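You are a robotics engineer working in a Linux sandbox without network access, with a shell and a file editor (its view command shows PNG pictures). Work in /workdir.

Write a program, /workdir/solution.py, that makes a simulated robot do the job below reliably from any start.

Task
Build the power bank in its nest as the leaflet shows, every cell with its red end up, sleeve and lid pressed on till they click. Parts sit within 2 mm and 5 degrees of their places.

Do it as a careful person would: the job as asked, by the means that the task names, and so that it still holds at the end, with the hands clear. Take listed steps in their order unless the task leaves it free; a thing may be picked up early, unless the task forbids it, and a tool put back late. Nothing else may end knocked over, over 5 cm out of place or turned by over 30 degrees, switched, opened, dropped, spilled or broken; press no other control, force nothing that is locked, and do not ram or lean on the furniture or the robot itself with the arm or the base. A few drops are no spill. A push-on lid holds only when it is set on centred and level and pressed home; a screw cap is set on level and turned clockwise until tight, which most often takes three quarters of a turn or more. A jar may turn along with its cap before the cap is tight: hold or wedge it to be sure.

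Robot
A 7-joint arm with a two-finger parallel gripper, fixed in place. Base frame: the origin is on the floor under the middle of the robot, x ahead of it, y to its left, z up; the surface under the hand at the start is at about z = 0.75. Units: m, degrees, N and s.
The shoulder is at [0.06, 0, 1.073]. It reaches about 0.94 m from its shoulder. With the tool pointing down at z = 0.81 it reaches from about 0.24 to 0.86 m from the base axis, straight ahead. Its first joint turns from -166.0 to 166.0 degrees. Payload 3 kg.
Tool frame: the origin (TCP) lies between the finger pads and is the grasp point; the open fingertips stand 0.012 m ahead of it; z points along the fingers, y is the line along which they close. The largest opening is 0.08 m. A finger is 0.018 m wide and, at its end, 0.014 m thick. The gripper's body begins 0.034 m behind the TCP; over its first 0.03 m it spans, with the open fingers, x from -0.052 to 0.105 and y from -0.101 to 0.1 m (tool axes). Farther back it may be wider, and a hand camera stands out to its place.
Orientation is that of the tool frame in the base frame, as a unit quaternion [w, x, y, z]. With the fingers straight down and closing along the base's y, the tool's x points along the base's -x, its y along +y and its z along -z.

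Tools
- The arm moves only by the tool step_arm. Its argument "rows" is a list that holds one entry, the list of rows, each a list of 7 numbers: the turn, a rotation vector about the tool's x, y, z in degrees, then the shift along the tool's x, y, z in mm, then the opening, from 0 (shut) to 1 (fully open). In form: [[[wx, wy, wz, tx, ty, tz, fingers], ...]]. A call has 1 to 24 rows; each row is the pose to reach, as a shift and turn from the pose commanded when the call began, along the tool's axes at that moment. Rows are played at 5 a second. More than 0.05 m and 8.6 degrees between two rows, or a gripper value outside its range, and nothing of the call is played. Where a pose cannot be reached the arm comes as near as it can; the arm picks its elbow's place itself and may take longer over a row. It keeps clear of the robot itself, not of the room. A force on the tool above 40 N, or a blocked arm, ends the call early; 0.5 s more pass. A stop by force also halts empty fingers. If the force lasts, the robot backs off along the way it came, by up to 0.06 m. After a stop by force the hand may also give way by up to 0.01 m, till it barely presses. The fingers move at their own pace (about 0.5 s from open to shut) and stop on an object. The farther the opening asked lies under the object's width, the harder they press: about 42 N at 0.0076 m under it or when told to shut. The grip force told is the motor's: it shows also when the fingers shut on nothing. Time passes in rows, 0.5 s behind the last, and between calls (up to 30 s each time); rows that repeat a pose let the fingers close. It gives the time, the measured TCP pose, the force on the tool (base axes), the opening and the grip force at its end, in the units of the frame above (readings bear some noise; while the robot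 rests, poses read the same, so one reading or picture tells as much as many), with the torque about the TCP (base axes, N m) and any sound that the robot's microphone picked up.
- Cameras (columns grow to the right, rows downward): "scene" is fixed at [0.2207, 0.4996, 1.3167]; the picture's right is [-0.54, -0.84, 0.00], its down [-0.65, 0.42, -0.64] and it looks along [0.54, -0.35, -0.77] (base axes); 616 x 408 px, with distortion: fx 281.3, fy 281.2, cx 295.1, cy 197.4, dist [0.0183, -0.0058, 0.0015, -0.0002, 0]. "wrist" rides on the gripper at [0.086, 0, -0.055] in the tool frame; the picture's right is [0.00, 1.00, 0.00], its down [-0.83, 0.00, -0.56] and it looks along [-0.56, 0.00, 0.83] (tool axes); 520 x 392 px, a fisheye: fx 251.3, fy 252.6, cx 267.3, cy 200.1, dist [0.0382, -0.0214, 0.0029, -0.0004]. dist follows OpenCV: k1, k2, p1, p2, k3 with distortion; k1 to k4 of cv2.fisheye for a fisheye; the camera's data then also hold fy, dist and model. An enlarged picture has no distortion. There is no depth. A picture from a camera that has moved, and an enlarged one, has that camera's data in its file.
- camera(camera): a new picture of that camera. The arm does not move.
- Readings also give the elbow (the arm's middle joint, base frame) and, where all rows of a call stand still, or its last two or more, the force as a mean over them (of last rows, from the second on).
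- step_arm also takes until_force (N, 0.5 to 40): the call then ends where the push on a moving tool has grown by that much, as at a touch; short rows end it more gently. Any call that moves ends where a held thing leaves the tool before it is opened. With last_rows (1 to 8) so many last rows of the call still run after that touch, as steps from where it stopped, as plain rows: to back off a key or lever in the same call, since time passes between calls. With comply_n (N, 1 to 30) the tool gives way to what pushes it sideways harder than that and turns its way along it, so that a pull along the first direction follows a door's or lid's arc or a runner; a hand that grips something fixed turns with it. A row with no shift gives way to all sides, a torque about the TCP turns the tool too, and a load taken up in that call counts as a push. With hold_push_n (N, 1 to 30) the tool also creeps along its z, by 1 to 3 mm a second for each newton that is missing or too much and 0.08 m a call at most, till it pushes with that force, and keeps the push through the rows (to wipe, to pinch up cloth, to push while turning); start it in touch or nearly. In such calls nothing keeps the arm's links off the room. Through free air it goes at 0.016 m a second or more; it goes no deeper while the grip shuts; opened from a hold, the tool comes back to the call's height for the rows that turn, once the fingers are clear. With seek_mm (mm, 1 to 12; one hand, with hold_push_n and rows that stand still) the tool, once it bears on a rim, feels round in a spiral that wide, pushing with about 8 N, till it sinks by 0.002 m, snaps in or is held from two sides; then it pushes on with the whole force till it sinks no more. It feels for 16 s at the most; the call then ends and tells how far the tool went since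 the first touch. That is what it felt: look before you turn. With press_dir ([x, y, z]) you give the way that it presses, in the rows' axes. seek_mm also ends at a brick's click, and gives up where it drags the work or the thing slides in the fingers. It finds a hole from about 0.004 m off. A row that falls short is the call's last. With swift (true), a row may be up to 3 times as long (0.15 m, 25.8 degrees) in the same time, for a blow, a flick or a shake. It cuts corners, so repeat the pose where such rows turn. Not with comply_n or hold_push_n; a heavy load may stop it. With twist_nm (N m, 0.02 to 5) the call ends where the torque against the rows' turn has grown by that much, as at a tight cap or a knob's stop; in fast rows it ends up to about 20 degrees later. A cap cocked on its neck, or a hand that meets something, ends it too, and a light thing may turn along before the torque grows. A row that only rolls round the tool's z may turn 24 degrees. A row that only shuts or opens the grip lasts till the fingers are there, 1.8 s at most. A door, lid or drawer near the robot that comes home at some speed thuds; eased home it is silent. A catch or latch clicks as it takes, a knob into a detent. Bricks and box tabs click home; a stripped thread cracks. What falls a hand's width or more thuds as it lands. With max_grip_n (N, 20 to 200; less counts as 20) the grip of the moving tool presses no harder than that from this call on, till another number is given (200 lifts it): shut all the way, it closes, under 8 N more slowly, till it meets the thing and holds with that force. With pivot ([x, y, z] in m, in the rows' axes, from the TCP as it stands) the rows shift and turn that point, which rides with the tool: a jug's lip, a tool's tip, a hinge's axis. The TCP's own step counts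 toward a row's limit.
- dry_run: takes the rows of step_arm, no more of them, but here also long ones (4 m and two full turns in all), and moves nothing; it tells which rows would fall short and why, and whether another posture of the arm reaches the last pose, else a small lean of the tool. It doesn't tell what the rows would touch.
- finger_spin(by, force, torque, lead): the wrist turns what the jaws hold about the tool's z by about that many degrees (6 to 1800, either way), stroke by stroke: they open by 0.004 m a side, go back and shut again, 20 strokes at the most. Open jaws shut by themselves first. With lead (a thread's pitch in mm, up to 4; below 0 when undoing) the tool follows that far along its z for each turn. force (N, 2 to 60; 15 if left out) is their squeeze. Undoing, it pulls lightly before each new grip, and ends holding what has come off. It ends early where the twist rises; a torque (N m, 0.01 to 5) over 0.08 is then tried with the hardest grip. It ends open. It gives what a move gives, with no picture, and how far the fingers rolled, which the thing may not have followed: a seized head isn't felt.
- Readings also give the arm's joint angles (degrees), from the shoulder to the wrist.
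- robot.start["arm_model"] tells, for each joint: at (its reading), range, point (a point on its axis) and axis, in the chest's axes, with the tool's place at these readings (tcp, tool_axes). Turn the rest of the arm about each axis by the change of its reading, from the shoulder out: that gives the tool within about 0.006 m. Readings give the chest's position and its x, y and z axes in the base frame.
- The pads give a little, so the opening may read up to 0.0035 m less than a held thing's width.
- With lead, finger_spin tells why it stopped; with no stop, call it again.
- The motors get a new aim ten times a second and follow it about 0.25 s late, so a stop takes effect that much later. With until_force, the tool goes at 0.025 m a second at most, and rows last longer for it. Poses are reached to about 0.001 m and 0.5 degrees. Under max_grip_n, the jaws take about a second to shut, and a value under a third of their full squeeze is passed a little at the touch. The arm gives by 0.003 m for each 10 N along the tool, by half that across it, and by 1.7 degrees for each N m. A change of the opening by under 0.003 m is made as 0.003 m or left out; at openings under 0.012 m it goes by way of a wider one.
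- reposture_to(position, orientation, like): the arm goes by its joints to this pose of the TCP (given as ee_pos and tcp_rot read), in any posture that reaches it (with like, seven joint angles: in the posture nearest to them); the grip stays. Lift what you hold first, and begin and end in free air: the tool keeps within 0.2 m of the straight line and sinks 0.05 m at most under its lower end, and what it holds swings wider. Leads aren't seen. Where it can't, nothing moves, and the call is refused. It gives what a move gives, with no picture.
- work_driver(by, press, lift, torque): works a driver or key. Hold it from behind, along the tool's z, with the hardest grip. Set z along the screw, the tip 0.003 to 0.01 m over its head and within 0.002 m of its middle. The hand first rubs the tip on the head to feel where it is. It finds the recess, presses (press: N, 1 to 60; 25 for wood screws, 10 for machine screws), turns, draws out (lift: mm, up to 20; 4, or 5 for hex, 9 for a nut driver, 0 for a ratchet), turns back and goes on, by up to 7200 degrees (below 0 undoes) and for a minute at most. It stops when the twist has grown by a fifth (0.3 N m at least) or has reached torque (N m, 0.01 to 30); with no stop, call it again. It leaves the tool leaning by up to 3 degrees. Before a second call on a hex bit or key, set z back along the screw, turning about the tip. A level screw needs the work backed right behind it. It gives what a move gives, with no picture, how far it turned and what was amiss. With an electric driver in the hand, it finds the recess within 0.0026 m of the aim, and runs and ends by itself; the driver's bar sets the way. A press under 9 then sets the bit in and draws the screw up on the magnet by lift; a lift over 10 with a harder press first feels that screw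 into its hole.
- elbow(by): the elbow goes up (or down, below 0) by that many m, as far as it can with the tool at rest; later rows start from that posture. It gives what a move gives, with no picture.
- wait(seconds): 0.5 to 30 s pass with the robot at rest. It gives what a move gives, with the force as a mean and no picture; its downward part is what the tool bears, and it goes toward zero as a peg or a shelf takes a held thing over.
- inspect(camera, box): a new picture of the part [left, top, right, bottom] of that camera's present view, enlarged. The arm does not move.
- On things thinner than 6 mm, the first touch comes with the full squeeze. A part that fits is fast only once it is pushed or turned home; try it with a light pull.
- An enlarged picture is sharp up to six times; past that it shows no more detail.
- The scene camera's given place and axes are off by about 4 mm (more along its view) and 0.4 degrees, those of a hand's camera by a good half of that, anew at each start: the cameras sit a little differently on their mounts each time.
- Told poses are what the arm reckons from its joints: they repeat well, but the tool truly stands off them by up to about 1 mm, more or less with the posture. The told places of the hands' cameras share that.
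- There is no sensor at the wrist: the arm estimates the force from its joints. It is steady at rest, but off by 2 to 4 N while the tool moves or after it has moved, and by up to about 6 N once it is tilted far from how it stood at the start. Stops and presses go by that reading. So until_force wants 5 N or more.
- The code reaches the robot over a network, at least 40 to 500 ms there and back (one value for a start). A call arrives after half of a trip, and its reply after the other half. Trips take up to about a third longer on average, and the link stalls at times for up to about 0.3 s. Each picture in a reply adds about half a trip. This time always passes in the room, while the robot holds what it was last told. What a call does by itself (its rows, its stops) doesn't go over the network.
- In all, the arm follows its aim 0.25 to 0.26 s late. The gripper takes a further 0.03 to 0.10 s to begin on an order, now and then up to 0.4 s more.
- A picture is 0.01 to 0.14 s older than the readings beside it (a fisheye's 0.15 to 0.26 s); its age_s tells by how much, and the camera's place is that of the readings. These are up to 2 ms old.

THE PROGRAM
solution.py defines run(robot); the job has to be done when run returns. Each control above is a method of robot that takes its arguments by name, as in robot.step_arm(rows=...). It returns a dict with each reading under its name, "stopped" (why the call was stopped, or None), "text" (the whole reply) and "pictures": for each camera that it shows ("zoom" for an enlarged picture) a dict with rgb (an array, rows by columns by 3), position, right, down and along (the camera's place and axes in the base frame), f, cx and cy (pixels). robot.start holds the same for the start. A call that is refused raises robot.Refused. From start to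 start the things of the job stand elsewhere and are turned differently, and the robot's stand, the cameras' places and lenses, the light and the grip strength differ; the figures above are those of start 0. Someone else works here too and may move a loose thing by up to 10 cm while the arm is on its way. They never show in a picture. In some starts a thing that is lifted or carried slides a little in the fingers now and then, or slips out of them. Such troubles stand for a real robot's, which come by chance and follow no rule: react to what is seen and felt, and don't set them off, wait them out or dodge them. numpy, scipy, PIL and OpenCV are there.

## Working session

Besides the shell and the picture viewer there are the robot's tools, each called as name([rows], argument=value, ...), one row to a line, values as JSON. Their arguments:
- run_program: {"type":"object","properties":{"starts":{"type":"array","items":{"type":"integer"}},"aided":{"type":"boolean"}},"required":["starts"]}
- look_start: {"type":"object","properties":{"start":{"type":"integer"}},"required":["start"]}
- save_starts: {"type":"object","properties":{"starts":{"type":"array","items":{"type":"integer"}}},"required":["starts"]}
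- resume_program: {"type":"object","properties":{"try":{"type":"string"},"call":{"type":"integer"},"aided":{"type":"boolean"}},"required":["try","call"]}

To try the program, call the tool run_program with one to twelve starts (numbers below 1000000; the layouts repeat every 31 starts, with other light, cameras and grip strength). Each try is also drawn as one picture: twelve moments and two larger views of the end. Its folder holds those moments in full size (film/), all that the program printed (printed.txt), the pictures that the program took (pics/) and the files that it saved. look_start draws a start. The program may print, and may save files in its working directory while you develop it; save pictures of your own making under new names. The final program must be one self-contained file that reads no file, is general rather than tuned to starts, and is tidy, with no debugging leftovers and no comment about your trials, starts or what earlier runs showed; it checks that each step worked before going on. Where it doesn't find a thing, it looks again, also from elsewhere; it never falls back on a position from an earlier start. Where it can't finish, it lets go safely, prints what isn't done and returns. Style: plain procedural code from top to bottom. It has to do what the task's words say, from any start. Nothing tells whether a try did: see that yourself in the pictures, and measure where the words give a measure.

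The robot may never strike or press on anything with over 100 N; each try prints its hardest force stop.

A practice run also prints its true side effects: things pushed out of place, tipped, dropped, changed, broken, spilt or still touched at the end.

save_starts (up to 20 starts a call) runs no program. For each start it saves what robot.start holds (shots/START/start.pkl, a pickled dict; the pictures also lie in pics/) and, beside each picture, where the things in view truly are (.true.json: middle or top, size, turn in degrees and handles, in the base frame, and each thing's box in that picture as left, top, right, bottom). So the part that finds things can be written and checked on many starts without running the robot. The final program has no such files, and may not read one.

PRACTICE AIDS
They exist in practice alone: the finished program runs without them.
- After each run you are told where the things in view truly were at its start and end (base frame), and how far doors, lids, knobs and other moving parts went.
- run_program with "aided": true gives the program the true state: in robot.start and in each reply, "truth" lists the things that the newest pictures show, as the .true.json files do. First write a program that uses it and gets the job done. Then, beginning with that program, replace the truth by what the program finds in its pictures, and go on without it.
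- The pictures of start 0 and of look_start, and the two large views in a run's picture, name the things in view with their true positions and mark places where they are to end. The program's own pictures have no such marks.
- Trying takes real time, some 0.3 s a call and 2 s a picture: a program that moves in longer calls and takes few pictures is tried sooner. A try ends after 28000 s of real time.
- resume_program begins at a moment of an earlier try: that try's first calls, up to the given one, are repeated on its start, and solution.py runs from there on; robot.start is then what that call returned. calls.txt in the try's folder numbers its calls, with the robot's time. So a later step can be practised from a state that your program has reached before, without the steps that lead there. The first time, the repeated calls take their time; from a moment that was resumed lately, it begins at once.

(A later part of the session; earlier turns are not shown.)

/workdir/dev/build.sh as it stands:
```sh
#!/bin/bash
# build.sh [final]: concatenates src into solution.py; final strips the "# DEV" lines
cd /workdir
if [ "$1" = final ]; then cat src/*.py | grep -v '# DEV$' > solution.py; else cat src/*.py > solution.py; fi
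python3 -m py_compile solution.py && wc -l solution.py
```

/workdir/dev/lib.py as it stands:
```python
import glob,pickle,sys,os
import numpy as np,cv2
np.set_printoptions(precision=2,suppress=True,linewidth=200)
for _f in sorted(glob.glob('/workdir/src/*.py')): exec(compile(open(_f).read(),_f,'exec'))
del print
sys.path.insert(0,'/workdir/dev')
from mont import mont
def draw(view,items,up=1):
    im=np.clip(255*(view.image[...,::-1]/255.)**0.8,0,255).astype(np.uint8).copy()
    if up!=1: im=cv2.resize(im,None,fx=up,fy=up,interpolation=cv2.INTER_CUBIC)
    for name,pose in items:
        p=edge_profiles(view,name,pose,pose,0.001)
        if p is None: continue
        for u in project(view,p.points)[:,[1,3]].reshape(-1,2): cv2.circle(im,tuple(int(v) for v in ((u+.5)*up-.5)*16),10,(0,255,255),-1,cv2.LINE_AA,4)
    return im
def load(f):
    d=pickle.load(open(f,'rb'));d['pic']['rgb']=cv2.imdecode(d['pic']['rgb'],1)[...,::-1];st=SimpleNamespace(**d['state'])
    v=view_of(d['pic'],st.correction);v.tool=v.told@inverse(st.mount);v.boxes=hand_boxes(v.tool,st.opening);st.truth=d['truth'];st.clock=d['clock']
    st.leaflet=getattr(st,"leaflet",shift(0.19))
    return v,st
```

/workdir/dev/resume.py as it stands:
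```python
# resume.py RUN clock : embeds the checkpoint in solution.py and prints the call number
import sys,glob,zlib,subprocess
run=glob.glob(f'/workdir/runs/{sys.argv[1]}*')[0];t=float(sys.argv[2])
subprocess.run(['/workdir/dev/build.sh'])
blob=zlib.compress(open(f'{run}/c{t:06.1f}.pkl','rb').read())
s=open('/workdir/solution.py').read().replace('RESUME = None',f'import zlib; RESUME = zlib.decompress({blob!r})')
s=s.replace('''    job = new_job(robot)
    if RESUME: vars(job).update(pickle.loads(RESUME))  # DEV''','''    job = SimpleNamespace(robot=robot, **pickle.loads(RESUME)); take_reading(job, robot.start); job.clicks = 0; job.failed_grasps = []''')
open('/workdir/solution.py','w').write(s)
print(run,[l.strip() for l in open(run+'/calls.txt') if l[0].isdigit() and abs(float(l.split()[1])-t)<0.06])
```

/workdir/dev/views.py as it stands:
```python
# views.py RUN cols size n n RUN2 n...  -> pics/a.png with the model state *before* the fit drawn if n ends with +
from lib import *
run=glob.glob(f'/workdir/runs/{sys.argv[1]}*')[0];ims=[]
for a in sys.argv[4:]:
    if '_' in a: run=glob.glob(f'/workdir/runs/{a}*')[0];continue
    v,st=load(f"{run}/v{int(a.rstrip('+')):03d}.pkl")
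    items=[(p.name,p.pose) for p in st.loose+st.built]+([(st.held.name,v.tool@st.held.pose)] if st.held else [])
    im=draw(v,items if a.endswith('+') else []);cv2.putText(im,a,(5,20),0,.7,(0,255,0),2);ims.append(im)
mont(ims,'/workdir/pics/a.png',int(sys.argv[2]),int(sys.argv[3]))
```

```bash
cd /workdir; ls runs | tail -3; grep -v "^  view\|^   guess\|^press\|errors" runs/020_start244/log.txt | cut -c1-170 | head -90
```

```text
018_start247
019_start244
020_start244
leaflet 0.031 [ 0.202 -0.004] -1
leads board [([0.693, 0.081, 0.751], np.float64(0.4)), ([0.592, 0.621, 0.751], np.float64(0.04)), ([0.672, 0.162, 0.831], 0.5), ([0.667, 0.185, 0.829], 0.4)]
found board [0.69  0.087 0.766] [ 0.019  0.006 -1.   ]
===== board 1495.2
move board False 2.4 0.0 36 [-0.08  -0.14   0.017]
  fit board [0.6897, 0.0877, 0.7668] d [-0.4  0.9  0.2] [-0.  -0.  -0.5] s 0.94
   match 1.38
  fit board [0.6897, 0.0879, 0.7667] d [-0.5  1.1  0.1] [ 0.  -0.  -0.7] s 0.94
   match 1.38
  fit held board [-0.0219, -0.0001, 0.0022] d [ 0.4 -0.  -1.4] [-0.   0.3  0.1] s 0.99
leaflet 0.032 [ 0.202 -0.004] -1
leads board [([0.586, 0.038, 0.751], np.float64(0.51)), ([0.586, 0.045, 0.766], 0.5), ([0.667, 0.185, 0.829], 0.4)]
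found board [0.586 0.046 0.767] [-0.014 -0.009 -1.   ]
move board False 0.8 0.0 56 [-0.064 -0.158  0.015]
  fit board [0.5861, 0.046, 0.7675] d [0.4 0.3 0.1] [ 0.  -0.   0.1] s 0.81
   match 1.4
  fit board [0.5862, 0.0461, 0.7675] d [0.5 0.4 0.2] [ 0.  -0.   0.3] s 0.88
   match 1.4
  fit held board [-0.0124, 0.0001, 0.0033] d [-0.1 -0.2 -0.1] [0.1 0.1 0. ] s 0.97
leaflet 0.033 [ 0.202 -0.004] -1
leads board [([0.607, 0.019, 0.751], np.float64(0.46)), ([0.602, 0.027, 0.765], 0.5), ([0.667, 0.185, 0.829], 0.4)]
found board [0.603 0.026 0.764] [ 0.689 -0.351 -0.634]
move board False 6.2 0.0 56 [-0.036 -0.162  0.015]
  fit board [0.6024, 0.0272, 0.7647] d [-0.5  0.5  0. ] [ 0.   0.  -0.1] s 0.82
   match 1.03
  fit board [0.6024, 0.0272, 0.7646] d [-0.5  0.5 -0. ] [-0.  -0.  -0.2] s 0.84
   match 1.03
  fit held board [-0.0079, -0.0001, 0.0118] d [ 0.5  0.1 -1.6] [ 0.1  2.6 -0.2] s 1.00
Trouble: the board slipped out of the fingers.
===== trouble 1740.7
leaflet 0.033 [ 0.202 -0.004] -1
leads board [([0.63, 0.024, 0.765], 0.5), ([0.667, 0.185, 0.829], 0.4)]
found board [0.632 0.025 0.765] [-0.72   0.326 -0.612]
===== board 1777.9
move board False 3.7 1.9 56 [-0.044 -0.158  0.015]
  fit board [0.6322, 0.0253, 0.7654] d [-0.   0.3  0.1] [-0.  0. -0.] s 0.86
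   match 0.98
  fit board [0.6321, 0.0253, 0.7654] d [-0.   0.3  0.1] [-0.  -0.  -0.1] s 0.85
   match 0.98
  fit held board [-0.0034, -0.0001, 0.0153] d [ 0.9  0.  -1. ] [-0.  1.  0.] s 0.97
leaflet 0.032 [ 0.202 -0.004] -1
leads board [([0.626, 0.024, 0.751], np.float64(0.82)), ([0.592, 0.621, 0.751], np.float64(-0.1)), ([0.622, 0.027, 0.765], 0.5), ([0.667, 0.185, 0.829], 0.4)]
found board [0.626 0.024 0.751] [-0.001  0.002  1.   ]
move board True 2.9 2.5 42 [ 0.001 -0.     0.078]
  fit board [0.6264, 0.0245, 0.7506] d [0.1 0.1 0.2] [-0.   0.   0.1] s 0.90
   match 1.09
  fit board [0.6264, 0.0246, 0.7506] d [0.1 0.1 0.2] [-0.   0.   0.2] s 0.93
   match 1.1
  fit held board [0.0008, 0.0, 0.0177] d [ 0.9 -0.3 -1.1] [-0.  -0.3  0. ] s 0.97
  fit arm error [0.6654, 0.1854, 0.7504] d [-0.1  0.   0.1] [0. 0. 0.] s 0.95
lower board release 0.0 left 1.2 touched False [-0.6, -1.3, 5.4] [-0.107 -0.744]
  fit arm error [0.6649, 0.1854, 0.7506] d [-0.6 -0.1  0.3] [0. 0. 0.] s 0.78
  fit seated board [0.6671, 0.1853, 0.8292] d [ 0.6 -0.1  0.8] [0.  0.1 0.1] s 0.97
leaflet 0.031 [ 0.202 -0.004] -1
===== sleeve 1927.3
move sleeve False 0.9 0 75 [ 0.02 -0.26  0.  ]
  fit sleeve [0.7126, -0.1036, 0.7759] d [-0.8  0.3  0.1] [-0.  -0.  -0.1] s 0.86
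   match 1.26
  fit sleeve [0.7126, -0.1036, 0.7759] d [-0.8  0.3  0.1] [-0.  -0.  -0.1] s 0.86
   match 1.26
  fit held sleeve [0.035, 0.0002, 0.0551] d [ 0.6  0.1 -0.9] [-0.   0.3 -0. ] s 0.91
move sleeve True 0.4 0.0 53 [0.    0.    0.019]
  fit sleeve [0.6865, -0.0744, 0.7505] d [0.7 0.1 0.2] [0.  0.  0.5] s 0.98
   match 0.76
  fit sleeve [0.6865, -0.0744, 0.7505] d [0.7 0.1 0.2] [0.  0.  0.5] s 0.98
   match 0.76
  fit held sleeve [0.0003, -0.0004, 0.0682] d [ 0.4  0.3 -0.7] [0.  0.3 0.1] s 0.92
  fit arm error [0.6658, 0.1852, 0.7504] d [ 0.3 -0.2  0.1] [0. 0. 0.] s 0.85
lower sleeve release 0.0 left 0.8 touched False [-1.6, -0.1, 5.0] [-0.013 -0.608]
  fit arm error [0.6656, 0.1848, 0.7514] d [ 0.2 -0.6  1.1] [ 0.  0. -0.] s 0.89
  fit seated sleeve [0.666, 0.1853, 0.7689] d [ 0.6 -0.1 -0.4] [-0.1 -0.1 -0.2] s 0.96
SOUND 2050.7 {'heard': 'snap'}
leaflet 0.032 [ 0.202 -0.004] -1
===== lid 2068.7
move lid True 0.4 0.0 53 [0.    0.    0.086]
  fit lid [0.7861, -0.0051, 0.7503] d [-1.7 -1.7  0. ] [0.  0.  0.2] s 0.81
   match 1.06
  fit lid [0.7895, -0.0059, 0.7505] d [ 1.6 -2.6  0.2] [0.  0.  0.2] s 0.98
   match 1.05
  fit lid [0.7889, -0.0058, 0.7507] d [-0.6  0.2  0.2] [0. 0. 0.] s 0.98
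   match 0.72
  fit lid [0.7889, -0.0058, 0.7507] d [-0.6  0.2  0.2] [0.  0.  0.1] s 0.98
   match 0.72
  fit held lid [0.0002, -0.0001, 0.0211] d [ 0.1 -0.4  3.2] [ 0.   0.2 -0.1] s 0.95
  fit arm error [0.6656, 0.1851, 0.7505] d [ 0.1 -0.3  0.2] [0. 0. 0.] s 0.93
lower lid release 0.0 left 1.0 touched False [-1.6, 1.1, 4.7] [-0.112  0.562]
  fit arm error [0.6657, 0.185, 0.7506] d [ 0.2 -0.4  0.3] [0. 0. 0.] s 0.96
  fit seated lid [0.6659, 0.1855, 0.8363] d [0.4 0.1 0.5] [ 0.1 -0.  -0.4] s 0.92
SOUND 2139.6 {'heard': 'snap'}
Done: the power bank is built.
```

View /workdir/runs/020_start244/film.png

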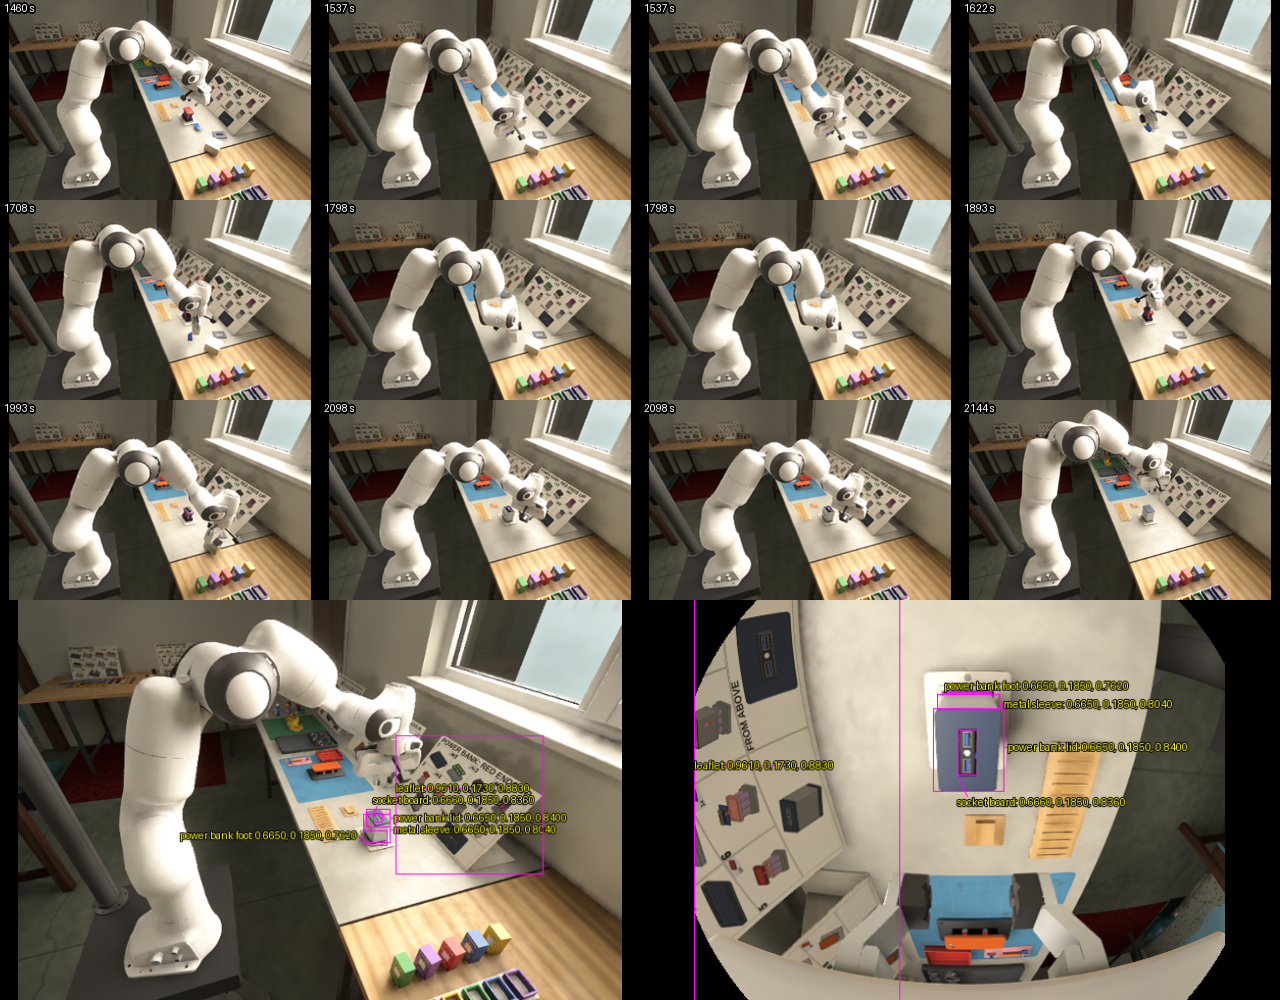

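```bash
cd /workdir/dev; python resume.py 018_start247 458.0
```

```text
2221 solution.py
/workdir/runs/018_start247 ['212 458.0 s step_arm']
```

resume_program(try="018_start247", call=212, aided=true)

```text
start 247: the program ran to its end; ended at 2007 s after 849 calls; force stops 0; side effects: none; picture: runs/021_start247/film.png
truly, at the start (base frame, m): contact plate middle [0.69, 0.45, 0.762], turned -90.0 degrees; cell spacer middle [0.828, 0.415, 0.76], turned 24.0 degrees; battery cell middle [0.575, 0.495, 0.763], turned -90.0 degrees; battery cell middle [0.575, 0.461, 0.763], turned -90.0 degrees; battery cell middle [0.575, 0.427, 0.763], turned -90.0 degrees; battery cell middle [0.575, 0.393, 0.763], turned -90.0 degrees; battery cell middle [0.575, 0.359, 0.763], turned -90.0 degrees; battery cell middle [0.575, 0.325, 0.763], turned -90.0 degrees; contact cap middle [0.83, 0.183, 0.756], turned 162.0 degrees; socket board middle [0.769, 0.089, 0.758], turned 48.0 degrees; metal sleeve middle [0.662, 0.164, 0.776], turned 175.0 degrees; power bank lid middle [0.571, 0.012, 0.755], turned 143.0 degrees; power bank foot middle [0.715, 0.285, 0.762], turned -90.0 degrees
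truly, at the end (base frame, m): socket board middle [0.716, 0.285, 0.836], turned -90.0 degrees; metal sleeve middle [0.715, 0.285, 0.804], turned -90.0 degrees; power bank lid middle [0.715, 0.285, 0.84], turned 90.0 degrees; power bank foot middle [0.715, 0.285, 0.762], turned -90.0 degrees; leaflet middle [1.031, 0.29, 0.883], turned -100.0 degrees
TROUBLE (nudge) cell
Done: the power bank is built.
```

```bash
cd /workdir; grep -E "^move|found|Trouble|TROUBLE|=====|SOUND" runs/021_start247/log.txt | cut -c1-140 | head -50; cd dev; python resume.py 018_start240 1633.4
```

```text
found spacer [0.762 0.162 0.76 ] [ 0.001 -0.005 -1.   ]
===== spacer 541.0
move spacer False 10.1 1.9 69 [-0.16 -0.1   0.02]
found spacer [0.556 0.185 0.76 ] [ 0.004  0.    -1.   ]
move spacer False 6.8 5.8 47 [-0.161 -0.07   0.034]
found spacer [0.556 0.23  0.785] [0.095 0.995 0.   ]
move spacer False 4.1 0.0 47 [-0.165 -0.06   0.017]
found spacer [0.561 0.224 0.761] [ 0.    -0.001  1.   ]
move spacer True 0.4 0.0 47 [0.    0.    0.011]
===== cell 918.7
move cell False 3.0 0.0 65 [-0.123  0.04   0.013]
move cell True 0.4 0 18 [ 0.011 -0.023  0.025]
===== cell 1037.7
move cell False 1.5 0.0 65 [-0.123  0.074  0.013]
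move cell True 0.4 0 18 [-0.011 -0.023  0.025]
TROUBLE (nudge) cell
===== cell 1157.4
move cell False 3.8 0.0 65 [-0.123  0.04   0.013]
move cell True 0.4 0 18 [ 0.012 -0.001  0.025]
===== cell 1276.1
move cell False 1.4 0.0 65 [-0.124  0.142  0.013]
move cell True 0.4 0 18 [-0.01  -0.001  0.025]
===== cell 1382.8
move cell False 1.4 0.0 65 [-0.124  0.176  0.013]
move cell True 0.4 0 18 [0.012 0.021 0.025]
===== cell 1496.5
move cell False 2.4 1.0 18 [-0.124  0.21   0.013]
move cell True 0.4 0 18 [-0.01   0.021  0.025]
===== cap 1622.1
move cap True 0.4 0.0 47 [ 0.001 -0.001  0.068]
===== board 1693.6
move board True 2.8 2.5 42 [ 0.001 -0.001  0.078]
===== sleeve 1761.3
move sleeve False 1.1 0.0 75 [ 0.014 -0.172  0.027]
move sleeve False 0.8 0 75 [-0.02 -0.16  0.  ]
move sleeve True 0.3 0.0 53 [0.    0.    0.019]
SOUND 1919.3 {'heard': 'snap'}
===== lid 1937.8
move lid True 0.9 0.0 53 [0.    0.    0.086]
SOUND 2002.2 {'heard': 'snap'}
2221 solution.py
/workdir/runs/018_start240 ['811 1633.4 s step_arm']
```

resume_program(try="018_start240", call=811, aided=true)

```text
start 240: the program ran to its end; ended at 2632 s after 395 calls; force stops 0; side effects: none; picture: runs/022_start240/film.png
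truly, at the start (base frame, m): contact plate middle [0.64, 0.5, 0.762], turned -90.0 degrees; cell spacer middle [0.751, 0.475, 0.76], turned 121.0 degrees; battery cell middle [0.525, 0.545, 0.763], turned -90.0 degrees; battery cell middle [0.525, 0.511, 0.763], turned -90.0 degrees; battery cell middle [0.525, 0.477, 0.763], turned -90.0 degrees; battery cell middle [0.525, 0.443, 0.763], turned -90.0 degrees; battery cell middle [0.525, 0.409, 0.763], turned -90.0 degrees; battery cell middle [0.525, 0.375, 0.763], turned -90.0 degrees; contact cap middle [0.694, 0.159, 0.756], turned -80.0 degrees; socket board middle [0.78, 0.311, 0.758], turned -104.0 degrees; metal sleeve middle [0.54, 0.275, 0.776], turned -45.0 degrees; power bank lid middle [0.535, 0.157, 0.755], turned -46.0 degrees; power bank foot middle [0.665, 0.335, 0.762], turned -90.0 degrees; charger box middle [0.51, -0.093, 0.786], turned -87.0 degrees; charger box middle [0.572, -0.093, 0.786], turned -83.0 degrees; charger box middle [0.634, -0.093, 0.786], turned -86.0 degrees
truly, at the end (base frame, m): 
Trouble: the board could not be taken where it lay.
Trouble: no board is to be seen.
Trouble: the board could not be taken where it lay.
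Trouble: the board could not be taken where it lay.
Trouble: no board is to be seen.
Trouble: the board could not be taken where it lay.
Trouble: the board could not be taken where it lay.
Not done: board, sleeve, lid.
```

```bash
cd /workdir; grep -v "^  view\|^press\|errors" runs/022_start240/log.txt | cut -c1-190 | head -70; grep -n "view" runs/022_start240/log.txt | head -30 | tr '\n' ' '
```

```text
leaflet 0.04 [ 0.219 -0.015] -4
leads board [([0.594, 0.77, 0.751], np.float64(0.0)), ([0.686, 0.331, 0.831], 0.5), ([0.665, 0.335, 0.829], 0.4)]
   guess [0.683 0.33  0.828] z [-0.026 -0.02   0.999] s 0.25 0.10 True
   guess [0.664 0.335 0.829] z [-0.01  -0.006  1.   ] s 0.41 0.08 True
   guess [0.666 0.332 0.752] z [ 0.071 -0.013  0.997] s 0.00 0.00 False
   guess [0.666 0.332 0.752] z [-0.071  0.013 -0.997] s 0.00 -0.10 False
   guess [0.667 0.331 0.753] z [-0.084 -0.017 -0.996] s 0.00 -0.10 False
   guess [0.667 0.331 0.753] z [0.084 0.017 0.996] s 0.00 0.00 False
   guess [0.668 0.343 0.752] z [-0.028  0.012 -1.   ] s 0.00 -0.10 False
   guess [0.668 0.343 0.752] z [ 0.028 -0.012  1.   ] s 0.00 0.00 False
   guess [0.593 0.771 0.752] z [0.007 0.034 0.999] s 0.58 0.58 False
   guess [0.56  0.702 0.766] z [ 0.063  0.83  -0.555] s 0.67 0.57 True
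   guess [0.568 0.698 0.771] z [-0.084 -0.678  0.73 ] s 0.52 0.52 False
   guess [0.553 0.702 0.766] z [ 0.086  0.823 -0.562] s 0.79 0.69 True
   guess [0.555 0.698 0.77 ] z [-0.122 -0.683  0.72 ] s 0.43 0.43 False
   guess [0.563 0.697 0.772] z [-0.144 -0.705  0.695] s 0.46 0.46 False
   guess [0.557 0.702 0.766] z [ 0.083  0.816 -0.572] s 0.70 0.60 True
found board [0.553 0.702 0.766] [ 0.086  0.823 -0.562]
===== board 1681.3
Trouble: the board could not be taken where it lay.
===== trouble 1724.5
leaflet 0.039 [ 0.219 -0.015] -4
leads board [([0.594, 0.773, 0.751], np.float64(0.42)), ([0.553, 0.642, 0.766], 0.5), ([0.665, 0.335, 0.829], 0.4)]
   guess [0.553 0.649 0.768] z [ 0.014  0.941 -0.338] s 0.34 0.24 True
   guess [0.61  0.687 0.774] z [ 0.534  0.47  -0.703] s 0.44 0.34 True
   guess [0.611 0.681 0.769] z [-0.568 -0.381  0.729] s 0.27 0.27 True
   guess [0.601 0.686 0.777] z [-0.487 -0.491  0.723] s 0.31 0.31 True
   guess [0.606 0.694 0.771] z [ 0.512  0.372 -0.774] s 0.36 0.26 True
   guess [0.608 0.686 0.776] z [-0.666 -0.464  0.584] s 0.33 0.33 True
   guess [0.611 0.688 0.772] z [ 0.41   0.535 -0.739] s 0.49 0.39 True
   guess [0.595 0.77  0.75 ] z [ 0.007 -0.011  1.   ] s 0.54 0.54 False
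   guess [0.532 0.711 0.768] z [-0.664 -0.357  0.657] s 0.40 0.40 False
   guess [0.53  0.713 0.768] z [ 0.675  0.353 -0.648] s 0.44 0.34 False
   guess [0.537 0.708 0.778] z [-0.756 -0.291  0.587] s 0.43 0.43 False
   guess [0.536 0.708 0.779] z [ 0.766  0.305 -0.566] s 0.53 0.43 False
   guess [0.53  0.723 0.778] z [-0.63  -0.302  0.716] s 0.49 0.49 False
   guess [0.524 0.721 0.77 ] z [ 0.661  0.397 -0.636] s 0.44 0.34 False
   guess [0.665 0.336 0.83 ] z [0.115 0.001 0.993] s 0.47 0.09 True
   guess [0.671 0.328 0.752] z [-0.012 -0.009  1.   ] s 0.00 0.00 False
   guess [0.671 0.328 0.752] z [ 0.012  0.009 -1.   ] s 0.00 -0.10 False
   guess [0.671 0.335 0.752] z [0.023 0.04  0.999] s 0.00 0.00 False
   guess [0.671 0.335 0.752] z [-0.023 -0.04  -0.999] s 0.00 -0.10 False
   guess [0.672 0.326 0.754] z [ 0.034 -0.08  -0.996] s 0.00 -0.10 False
   guess [0.672 0.326 0.754] z [-0.034  0.08   0.996] s 0.00 0.00 False
leaflet 0.038 [ 0.219 -0.015] -4
leads board [([0.593, 0.773, 0.751], np.float64(0.35)), ([0.553, 0.642, 0.766], 0.5), ([0.665, 0.335, 0.829], 0.4)]
   guess [0.547 0.651 0.768] z [ 0.177  0.874 -0.452] s 0.39 0.29 True
   guess [0.603 0.693 0.772] z [-0.399 -0.437  0.806] s 0.30 0.30 True
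   guess [0.607 0.691 0.768] z [ 0.467  0.593 -0.656] s 0.44 0.34 True
   guess [0.591 0.701 0.769] z [-0.406 -0.426  0.808] s 0.29 0.29 True
   guess [0.593 0.7   0.77 ] z [ 0.419  0.462 -0.782] s 0.38 0.28 True
   guess [0.606 0.694 0.768] z [ 0.576  0.429 -0.696] s 0.57 0.47 True
   guess [0.611 0.692 0.774] z [-0.495 -0.445  0.746] s 0.25 0.25 True
   guess [0.664 0.335 0.829] z [ 0.014 -0.001  1.   ] s 0.41 0.08 True
   guess [0.672 0.343 0.753] z [ 0.074 -0.043  0.996] s 0.00 0.00 False
   guess [0.672 0.343 0.753] z [-0.074  0.043 -0.996] s 0.00 -0.10 False
   guess [0.664 0.356 0.755] z [-0.063  0.143 -0.988] s 0.92 0.08 False
   guess [0.664 0.356 0.755] z [ 0.071 -0.145  0.987] s 0.00 0.00 False
   guess [0.672 0.345 0.754] z [-0.051 -0.093  0.994] s 0.00 0.00 False
   guess [0.672 0.345 0.754] z [ 0.051  0.093 -0.994] s 0.00 -0.10 False
   guess [0.591 0.774 0.747] z [0.075 0.136 0.988] s 0.58 0.58 False
   guess [0.534 0.713 0.777] z [-0.481 -0.567  0.668] s 0.50 0.50 False
   guess [0.531 0.711 0.771] z [ 0.464  0.609 -0.644] s 0.52 0.42 False
   guess [0.536 0.711 0.776] z [-0.328 -0.51   0.795] s 0.41 0.41 False
   guess [0.533 0.709 0.774] z [ 0.347  0.691 -0.634] s 0.47 0.37 False
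   guess [0.53  0.712 0.778] z [ 0.524  0.625 -0.579] s 0.54 0.44 False
   guess [0.532 0.712 0.778] z [-0.475 -0.599  0.644] s 0.52 0.52 False
===== board 1863.0
Trouble: no board is to be seen.
===== trouble 1863.0
1:  view 143 t=1640.3 2:  view 144 t=1645.2 3:  view 145 t=1649.6 6:  view 146 t=1656.8 7:  view 147 t=1662.5 8:  view 148 t=1671.2 17:  view 149 t=1681.3 30:  view 150 t=1738.0 31:  view 151 t=1742.8 32:  view 152 t=1747.2 35:  view 153 t=1754.9 36:  view 154 t=1761.0 37:  view 155 t=1765.4 45:  view 156 t=1774.4 53:  view 157 t=1782.3 54:  view 158 t=1788.0 55:  view 159 t=1797.0 63:  view 160 t=1803.5 64:  view 161 t=1808.0 65:  view 162 t=1812.5 68:  view 163 t=1819.7 69:  view 164 t=1824.4 70:  view 165 t=1830.6 78:  view 166 t=1838.7 79:  view 167 t=1844.7 80:  view 168 t=1853.3 88:  view 169 t=1863.0 99:  view 170 t=1874.6 100:  view 171 t=1879.3 101:  view 172 t=1883.9 
```

```bash
cd /workdir/dev; python views.py 022_start240 3 420 143 144 145 146+ 147+ 148+ 153 154 156
```

```text
(no output)
```

View /workdir/pics/a.png

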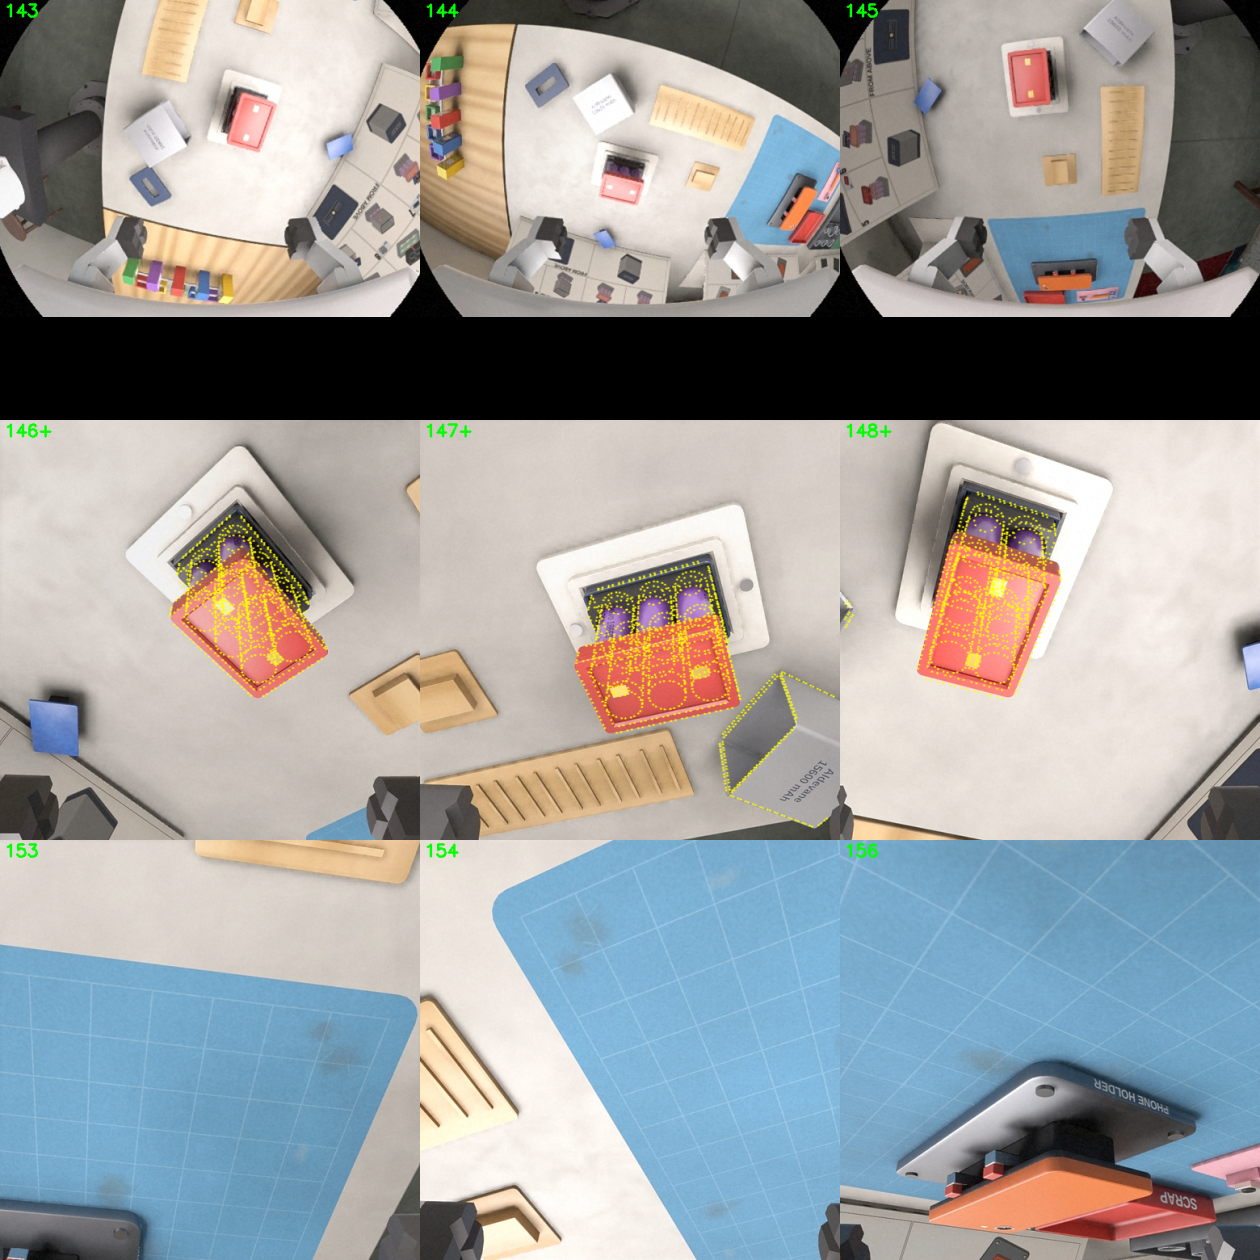

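```bash
cd /workdir; cat src/55_find.py
```

```text
# ---------------------------------------------------------------- finding things

ON_ITS_FACE = turn("z", 90) @ turn("x", 90)
ON_ITS_SIDE = ON_ITS_FACE @ turn("z", 90)
# The ways a part may rest: its attitude, the height of what it rests on, and the length, width
# and height of the face that it then shows from above, in mm.
RESTS = {"plate": [(np.eye(4), 11, 69, 47, 1.5), (np.eye(4), 0, 69, 47, 1.5)],
         "spacer": [(np.eye(4), 0, 69, 47, 20)],
         "cell": [(ON_ITS_FACE, 3.8, 65, 18.4, 9.2), (ON_ITS_FACE, 0, 65, 18.4, 9.2)],
         "cap": [(np.eye(4), 0, 69, 47, 12)],
         "board": [(np.eye(4), 0, 56, 36, 1.2)],
         "sleeve": [(ON_ITS_FACE, 0, 72, 73, 53), (np.eye(4), 0, 75, 53, 72), (ON_ITS_SIDE, 0, 72, 51, 75)],
         "lid": [(np.eye(4), 0, 75, 53, 11)]}


def resting_pose(name, attitude):
    """The pose of a part that rests in this attitude on the origin."""
    points = apply(attitude, points_of(name))
    low, high = points.min(0), points.max(0)
    return shift(*-(low + high)[:2] / 2, -(low[2] if name != "cell" else -CELL_RADIUS)) @ attitude


def laid_flat(view, frame, xs, ys):
    """The picture's colours on a grid in the frame's plane, and where they show."""
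    points = apply(frame, np.stack([*np.meshgrid(xs, ys), np.zeros((len(ys), len(xs)))], -1))
    pixels = project(view, points)
    blocked = hidden(points.reshape(-1, 3), view.pose[:3, 3], view.boxes, 3 * MM).reshape(len(ys), len(xs))
    return colours_at(view, pixels), in_picture(view, pixels) & ~blocked


def tint(name, colours, white):
    """How much colours look like those of a part, from 0 to 1; glare makes them pale."""
    red, green, blue = np.moveaxis(np.log((colours + 8) / (white + 8)), -1, 0)
    dark = -(red + green + blue) / 3
    if name == "plate":
        likeness = np.minimum(green - red, green - blue + 0.08) / 0.12
    elif name == "cap":
        likeness = np.minimum(red - green + np.minimum(blue - green, 0), red - blue) / 0.22
    elif name == "cell":
        likeness = np.minimum(red - green + 0.05, blue - green) / 0.2
    elif name == "spacer":
        likeness = np.minimum((dark - 0.2) / 0.5, 2 - np.abs(blue - red) / 0.2)
    elif name == "sleeve":
        likeness = np.minimum(2 - (np.abs(red - green) + np.abs(blue - green)) / 0.12, (1.4 - dark) / 0.5)
    else:
        likeness = np.minimum(np.minimum(blue - green, blue - red) / 0.1, (dark + 0.1) / 0.2)
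    return np.clip(likeness, 0, 1).astype(np.float32)


def stencil(rectangles, angle, grid):
    """A filter that averages over some rectangles (x, y, length, width), turned by an angle."""
    reach = int(max(np.hypot(abs(x) + length / 2, abs(y) + width / 2) for x, y, length, width in rectangles) / grid) + 2
    line = np.arange(-reach, reach + 1) * grid
    spots = np.stack(np.meshgrid(line, line), -1) @ turn("z", angle)[:2, :2]
    cover = sum(np.prod(np.clip((np.array([length, width]) / 2 - np.abs(spots - [x, y])) / grid + 0.5, 0, 1), -1)
                for x, y, length, width in rectangles)
    return (cover / cover.sum()).astype(np.float32)


def averaged(image, rectangles, angle, grid):
    return cv2.filter2D(image, -1, stencil(rectangles, angle, grid), borderType=cv2.BORDER_CONSTANT)


def bench_in(job, views):
    """Where the row of cells puts the bench frame, and how clearly the row shows."""
    grid, level = 4 * MM, job.bench[2, 3]
    xs, ys = np.arange(-0.6, 1.1, grid), np.arange(-1.0, 1.0, grid)
    purple, seen = 0, 1e-3
    for view in views:
        colours, shown = laid_flat(view, shift(z=level + 15 * MM), xs, ys)
        white = np.median(view.image[view.image.min(2) >= np.percentile(view.image.min(2), 70)], 0)
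        purple, seen = purple + shown * tint("cell", colours, white), seen + shown.astype(np.float32)
    middle = np.mean(RACK_SLOTS, 0)
    cells = [(0, y - middle[1], 45 * MM, 14 * MM) for _, y in RACK_SLOTS]
    gaps = [(0, RACK_PITCH * i, 45 * MM, 8 * MM) for i in range(-3, 4)]
    best = (0.0, job.bench)
    for angle in range(0, 180, 3):
        score = averaged(purple / seen, cells, angle, grid) - averaged(purple / seen, gaps, angle, grid)
        row, column = np.unravel_index(score.argmax(), score.shape)
        if score[row, column] > best[0]:
            rack = shift(xs[column], ys[row], level) @ turn("z", angle)
            facing = 0 if rack[:3, 0] @ (rack[:3, 3] - job.shoulder) > 0 else 180
            best = score[row, column], rack @ turn("z", facing) @ shift(*-middle)
    return best


def rectangles_in(job, views, name, face, area, count):
    """The likeliest places on the bench of a level face (length, width, height) with a part's colour."""
    grid, (length, width, height) = 2 * MM, face
    xs, ys = (np.arange(low - 0.05, high + 0.05, grid) for low, high in area)
    slopes, colour, seen = [], 0, 1e-3
    for view in views:
        colours, shown = laid_flat(view, job.bench @ shift(z=height), xs, ys)
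        soft = cv2.GaussianBlur(np.sqrt(colours + 8), (0, 0), 0.8)
        gx, gy = (cv2.Sobel(soft, -1, *order, scale=1 / 8) for order in ((1, 0), (0, 1)))
        slopes.append([np.sum(a * b, -1) * shown for a, b in ((gx, gx), (gx, gy), (gy, gy))])
        colour, seen = np.maximum(colour, shown * tint(name, colours, view.white)), seen + shown.astype(np.float32)

    def edges_across(angle):
        c, s = np.cos(np.radians(angle)), np.sin(np.radians(angle))
        total = 0
        for xx, xy, yy in slopes:
            across = c * c * xx + 2 * c * s * xy + s * s * yy
            strength = np.sqrt(np.maximum(0, 3 * across - 2 * (xx + yy)))
            total = total + strength / (strength + 0.25)
        return (total / np.maximum(seen, 1)).astype(np.float32)

    angles, scores = np.arange(0, 180, 6), []
    edges = [edges_across(angle) for angle in angles]
    for i, angle in enumerate(angles):
        ends = averaged(edges[i], [(side * length / 2, 0, 3 * MM, 0.9 * width) for side in (-1, 1)], angle, grid)
        sides = averaged(edges[i - 15], [(0, side * width / 2, 0.9 * length, 3 * MM) for side in (-1, 1)], angle, grid)
        inside = averaged(colour, [(0, 0, length - 6 * MM, width - 6 * MM)], angle, grid)
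        scores.append(np.sqrt(np.maximum(ends * sides, 0)) * (0.3 + inside))
    score, which = np.max(scores, 0)[25:-25, 25:-25], np.argmax(scores, 0)[25:-25, 25:-25]
    x, y = np.meshgrid(xs[25:-25], ys[25:-25])
    if name != "nest":
        score[(np.abs(x) < 0.04) & (np.abs(y) < 0.05)] = 0
    found = []
    while len(found) < count and score.max() > 0.08:
        at = np.unravel_index(score.argmax(), score.shape)
        found.append(job.bench @ shift(x[at], y[at]) @ turn("z", angles[which[at]]))
        score[np.hypot(x - x[at], y - y[at]) < 0.4 * width + 5 * MM] = 0
    return found


def colour_matches(views, name, pose):
    """For each picture that shows a part, how much of the part has its colour just inside its outline."""
    if name == "nest":
        return [1.0]
    middle, half = BODIES[name][0]
    points = box_points(np.zeros(3), half, 8 * MM)
    points = apply(pose, middle + 0.86 * points[np.sum(np.abs(points) > half - 1e-9, 1) > 1])
    matches = []
    for view in views:
        shown = shows(view, points)
        if shown.mean() > 0.25:
            matches.append(tint(name, colours_at(view, project(view, points))[shown], view.white).mean())
    return matches or [0.0]


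def weighed(views, name, pose, spread):
    """Fits a part in each picture by itself. Gives the part with the mean of the better fits and a score."""
    fits = [fit_part([view], name, pose, spread) for view in views if shows(view, pose[None, :3, 3])[0]]
    fits = sorted(fits, key=lambda fit: -fit[1])[:2] or [(pose, 0.0)]
    good = [vector_of(inverse(pose) @ fitted) for fitted, support in fits if support >= fits[0][1] - 0.1]
    part = part_of(name, pose @ step_of(np.mean(good, 0)))
    part.score = np.mean([support for _, support in fits]) * min(1, 0.45 + max(colour_matches(views, name, part.pose)))
    if name == "cell":
        part.score *= 0.8 + 0.25 * top_redness(views, part.pose)
    return part


def floor_under(job, name, place):
    """The height of what a part would rest on at a place: the cells' rack, the plate's rest or the bench."""
    spot = apply(inverse(job.bench), place[:3, 3])[:2]
    if name == "cell" and np.all(np.abs(spot - np.mean(RACK_SLOTS, 0)) < [0.04, 0.1]):
        return RACK_HEIGHT
    return REST_HEIGHT if name == "plate" and np.linalg.norm(spot - PLATE_REST) < 0.03 else 0


def candidates_in(job, views, name, count):
    """Places where pictures of the bench seem to show a part lying level, each with a score."""
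    candidates = []
    for attitude, base, length, width, height in RESTS[name]:
        face = np.array([length, width, base + height]) * MM
        for place in rectangles_in(job, views, name, face, ((-0.22, 0.19), (-0.39, 0.44)), count + 2):
            for way in {"sleeve": (0, 90), "cell": (0, 180)}.get(name, (0,)):
                pose = place @ turn("z", way) @ shift(z=base * MM) @ resting_pose(name, attitude)
                if abs(floor_under(job, name, place) - base * MM) < MM:
                    candidates.append(weighed(views, name, pose, [3.5, 3.5, 0, 0, 0, 4]))
    return candidates


def place_is_taken(job, part):
    core = (apply(part.pose, points_of(part.name)) - middle_of(part)) * 0.6 + middle_of(part)
    twins = [box for other in job.built if other.name == part.name for box in boxes_of(other.name, other.pose)]
    return gap_to(core, loose_boxes(job) + twins).min() < 0


def missing(job):
    """The names of the parts that are still to be built in and whose places aren't known."""
    names = STEPS[len(job.built):]
    for part in job.loose:
        names.remove(part.name)
    return names


def survey(job, views):
    """Finds the parts that lie about on the bench."""
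    job.loose = []
    candidates = [part for name in set(STEPS) for part in candidates_in(job, views, name, STEPS.count(name))]
    for part in sorted(candidates, key=lambda part: -part.score):
        if part.name in missing(job) and part.score > 0.45 and not place_is_taken(job, part):
            job.loose.append(part)
    print("survey", [(p.name, round(p.score, 2)) for p in job.loose]); compare(job)  # DEV


def find_leaflet(job, views):
    """Finds the leaflet's foot in the bench frame, by the dark line under it."""
    aways, clearest = np.arange(0.1, 0.29, 0.002), 0
    for way in range(-20, 21):
        dips = []
        for view in views:
            colours, shown = laid_flat(view, job.bench @ turn("z", way), aways, np.arange(-0.18, 0.18, 0.004))
            dip = ndimage.gaussian_filter1d(np.log(colours.mean(-1) + 8), 1.5, axis=1, order=2)
            dips.append(np.ma.array(dip, mask=ndimage.binary_dilation(~shown, iterations=3)))
        line = np.ma.median(np.ma.concatenate(dips), 0).filled(0)
        if line.max() > clearest:
            clearest, job.leaflet = line.max(), turn("z", way) @ shift(aways[line.argmax()])
    print("leaflet", round(clearest, 3), job.leaflet[:2, 3], round(heading(job.leaflet[:3, 0])))  # DEV


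def with_white(job, view):
    """Notes the colour of the bare bench in a view."""
    colours, shown = laid_flat(view, job.bench, np.arange(-0.2, 0.18, 0.01), np.arange(-0.25, 0.25, 0.01))
    view.white = np.median(colours[shown], 0) if shown.any() else np.full(3, 180, np.float32)
    return view


def overview(job, attempt):
    """Pictures of the whole bench from three sides; from a little elsewhere at each attempt."""
    set_fingers(job, FULL_OPENING)
    stack = [(job.nest @ shift(z=part.pose[2, 3] - job.nest[2, 3] + 10 * MM), np.array([36, 25, 45]) * MM)
             for part in job.built[-1:]]
    views, swerve = [], (0, 25, -25)[attempt % 3]
    for y, bearing, away in ((-0.1, -75, 0.36), (0.02, 15, 0.4), (0.15, 85, 0.36)):
        point = apply(job.bench, [-0.02, y, 0])
        if go_to_look(job, point, heading(job.bench[:3, 0]) + bearing + swerve, -10, away):
            views.append(with_white(job, seen_past(look(job), stack)))
    if not views:
        raise Trouble("the arm can't get to where it would see the bench")
    return views


def look_round(job):
    """Gives pictures of the surroundings, more of them each time."""
    pictures = job.robot.start["pictures"]
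    fixed, first = view_of(pictures["scene"]), view_of(pictures["wrist"])
    first.boxes = hand_boxes(first.told @ inverse(job.mount), FULL_OPENING)
    yield [fixed, first]
    yield [first]
    yield [fixed]
    for bearing in (0, 50, -50, 100):
        goal = shift(*job.shoulder[:2], job.bench[2, 3] + 0.33) @ turn("z", bearing) @ shift(0.5) @ DOWN
        for joints in postures(job, [goal])[0][:1]:
            swing(job, goal, joints)
            yield [look(job)]


def find_nest(job):
    """Finds the bench by its row of cells and then the nest on it. Gives pictures of the bench."""
    for attempt, views in enumerate(look_round(job)):
        clearness, bench = bench_in(job, views)
        print("bench", round(clearness, 2), bench[:2, 3], round(heading(bench[:3, 0])))  # DEV
        if clearness < 0.3:
            continue
        job.bench, job.nest = bench, bench @ turn("z", 90)
        views = overview(job, attempt)
        places = rectangles_in(job, views, "nest", np.array([75, 53, 17]) * MM, ((-0.05, 0.05), (-0.05, 0.05)), 3)
        nests = [weighed(views, "nest", place, [4, 4, 1, 0, 0, 4]) for place in places]
        nest = max(nests, key=lambda nest: nest.score - distance(nest.pose, bench) / 0.2, default=None)
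        if nest and nest.score > 0.3:
            flip = 0 if nest.pose[:3, 0] @ job.nest[:3, 0] > 0 else 180
            job.nest = shift(*nest.pose[:2, 3], bench[2, 3]) @ turn("z", heading(nest.pose[:3, 0]) + flip)
            job.bench = job.nest @ turn("z", -90)
            note("nest", job.nest, nest.score)  # DEV
            return views
    raise Trouble("the nest was not found")
```

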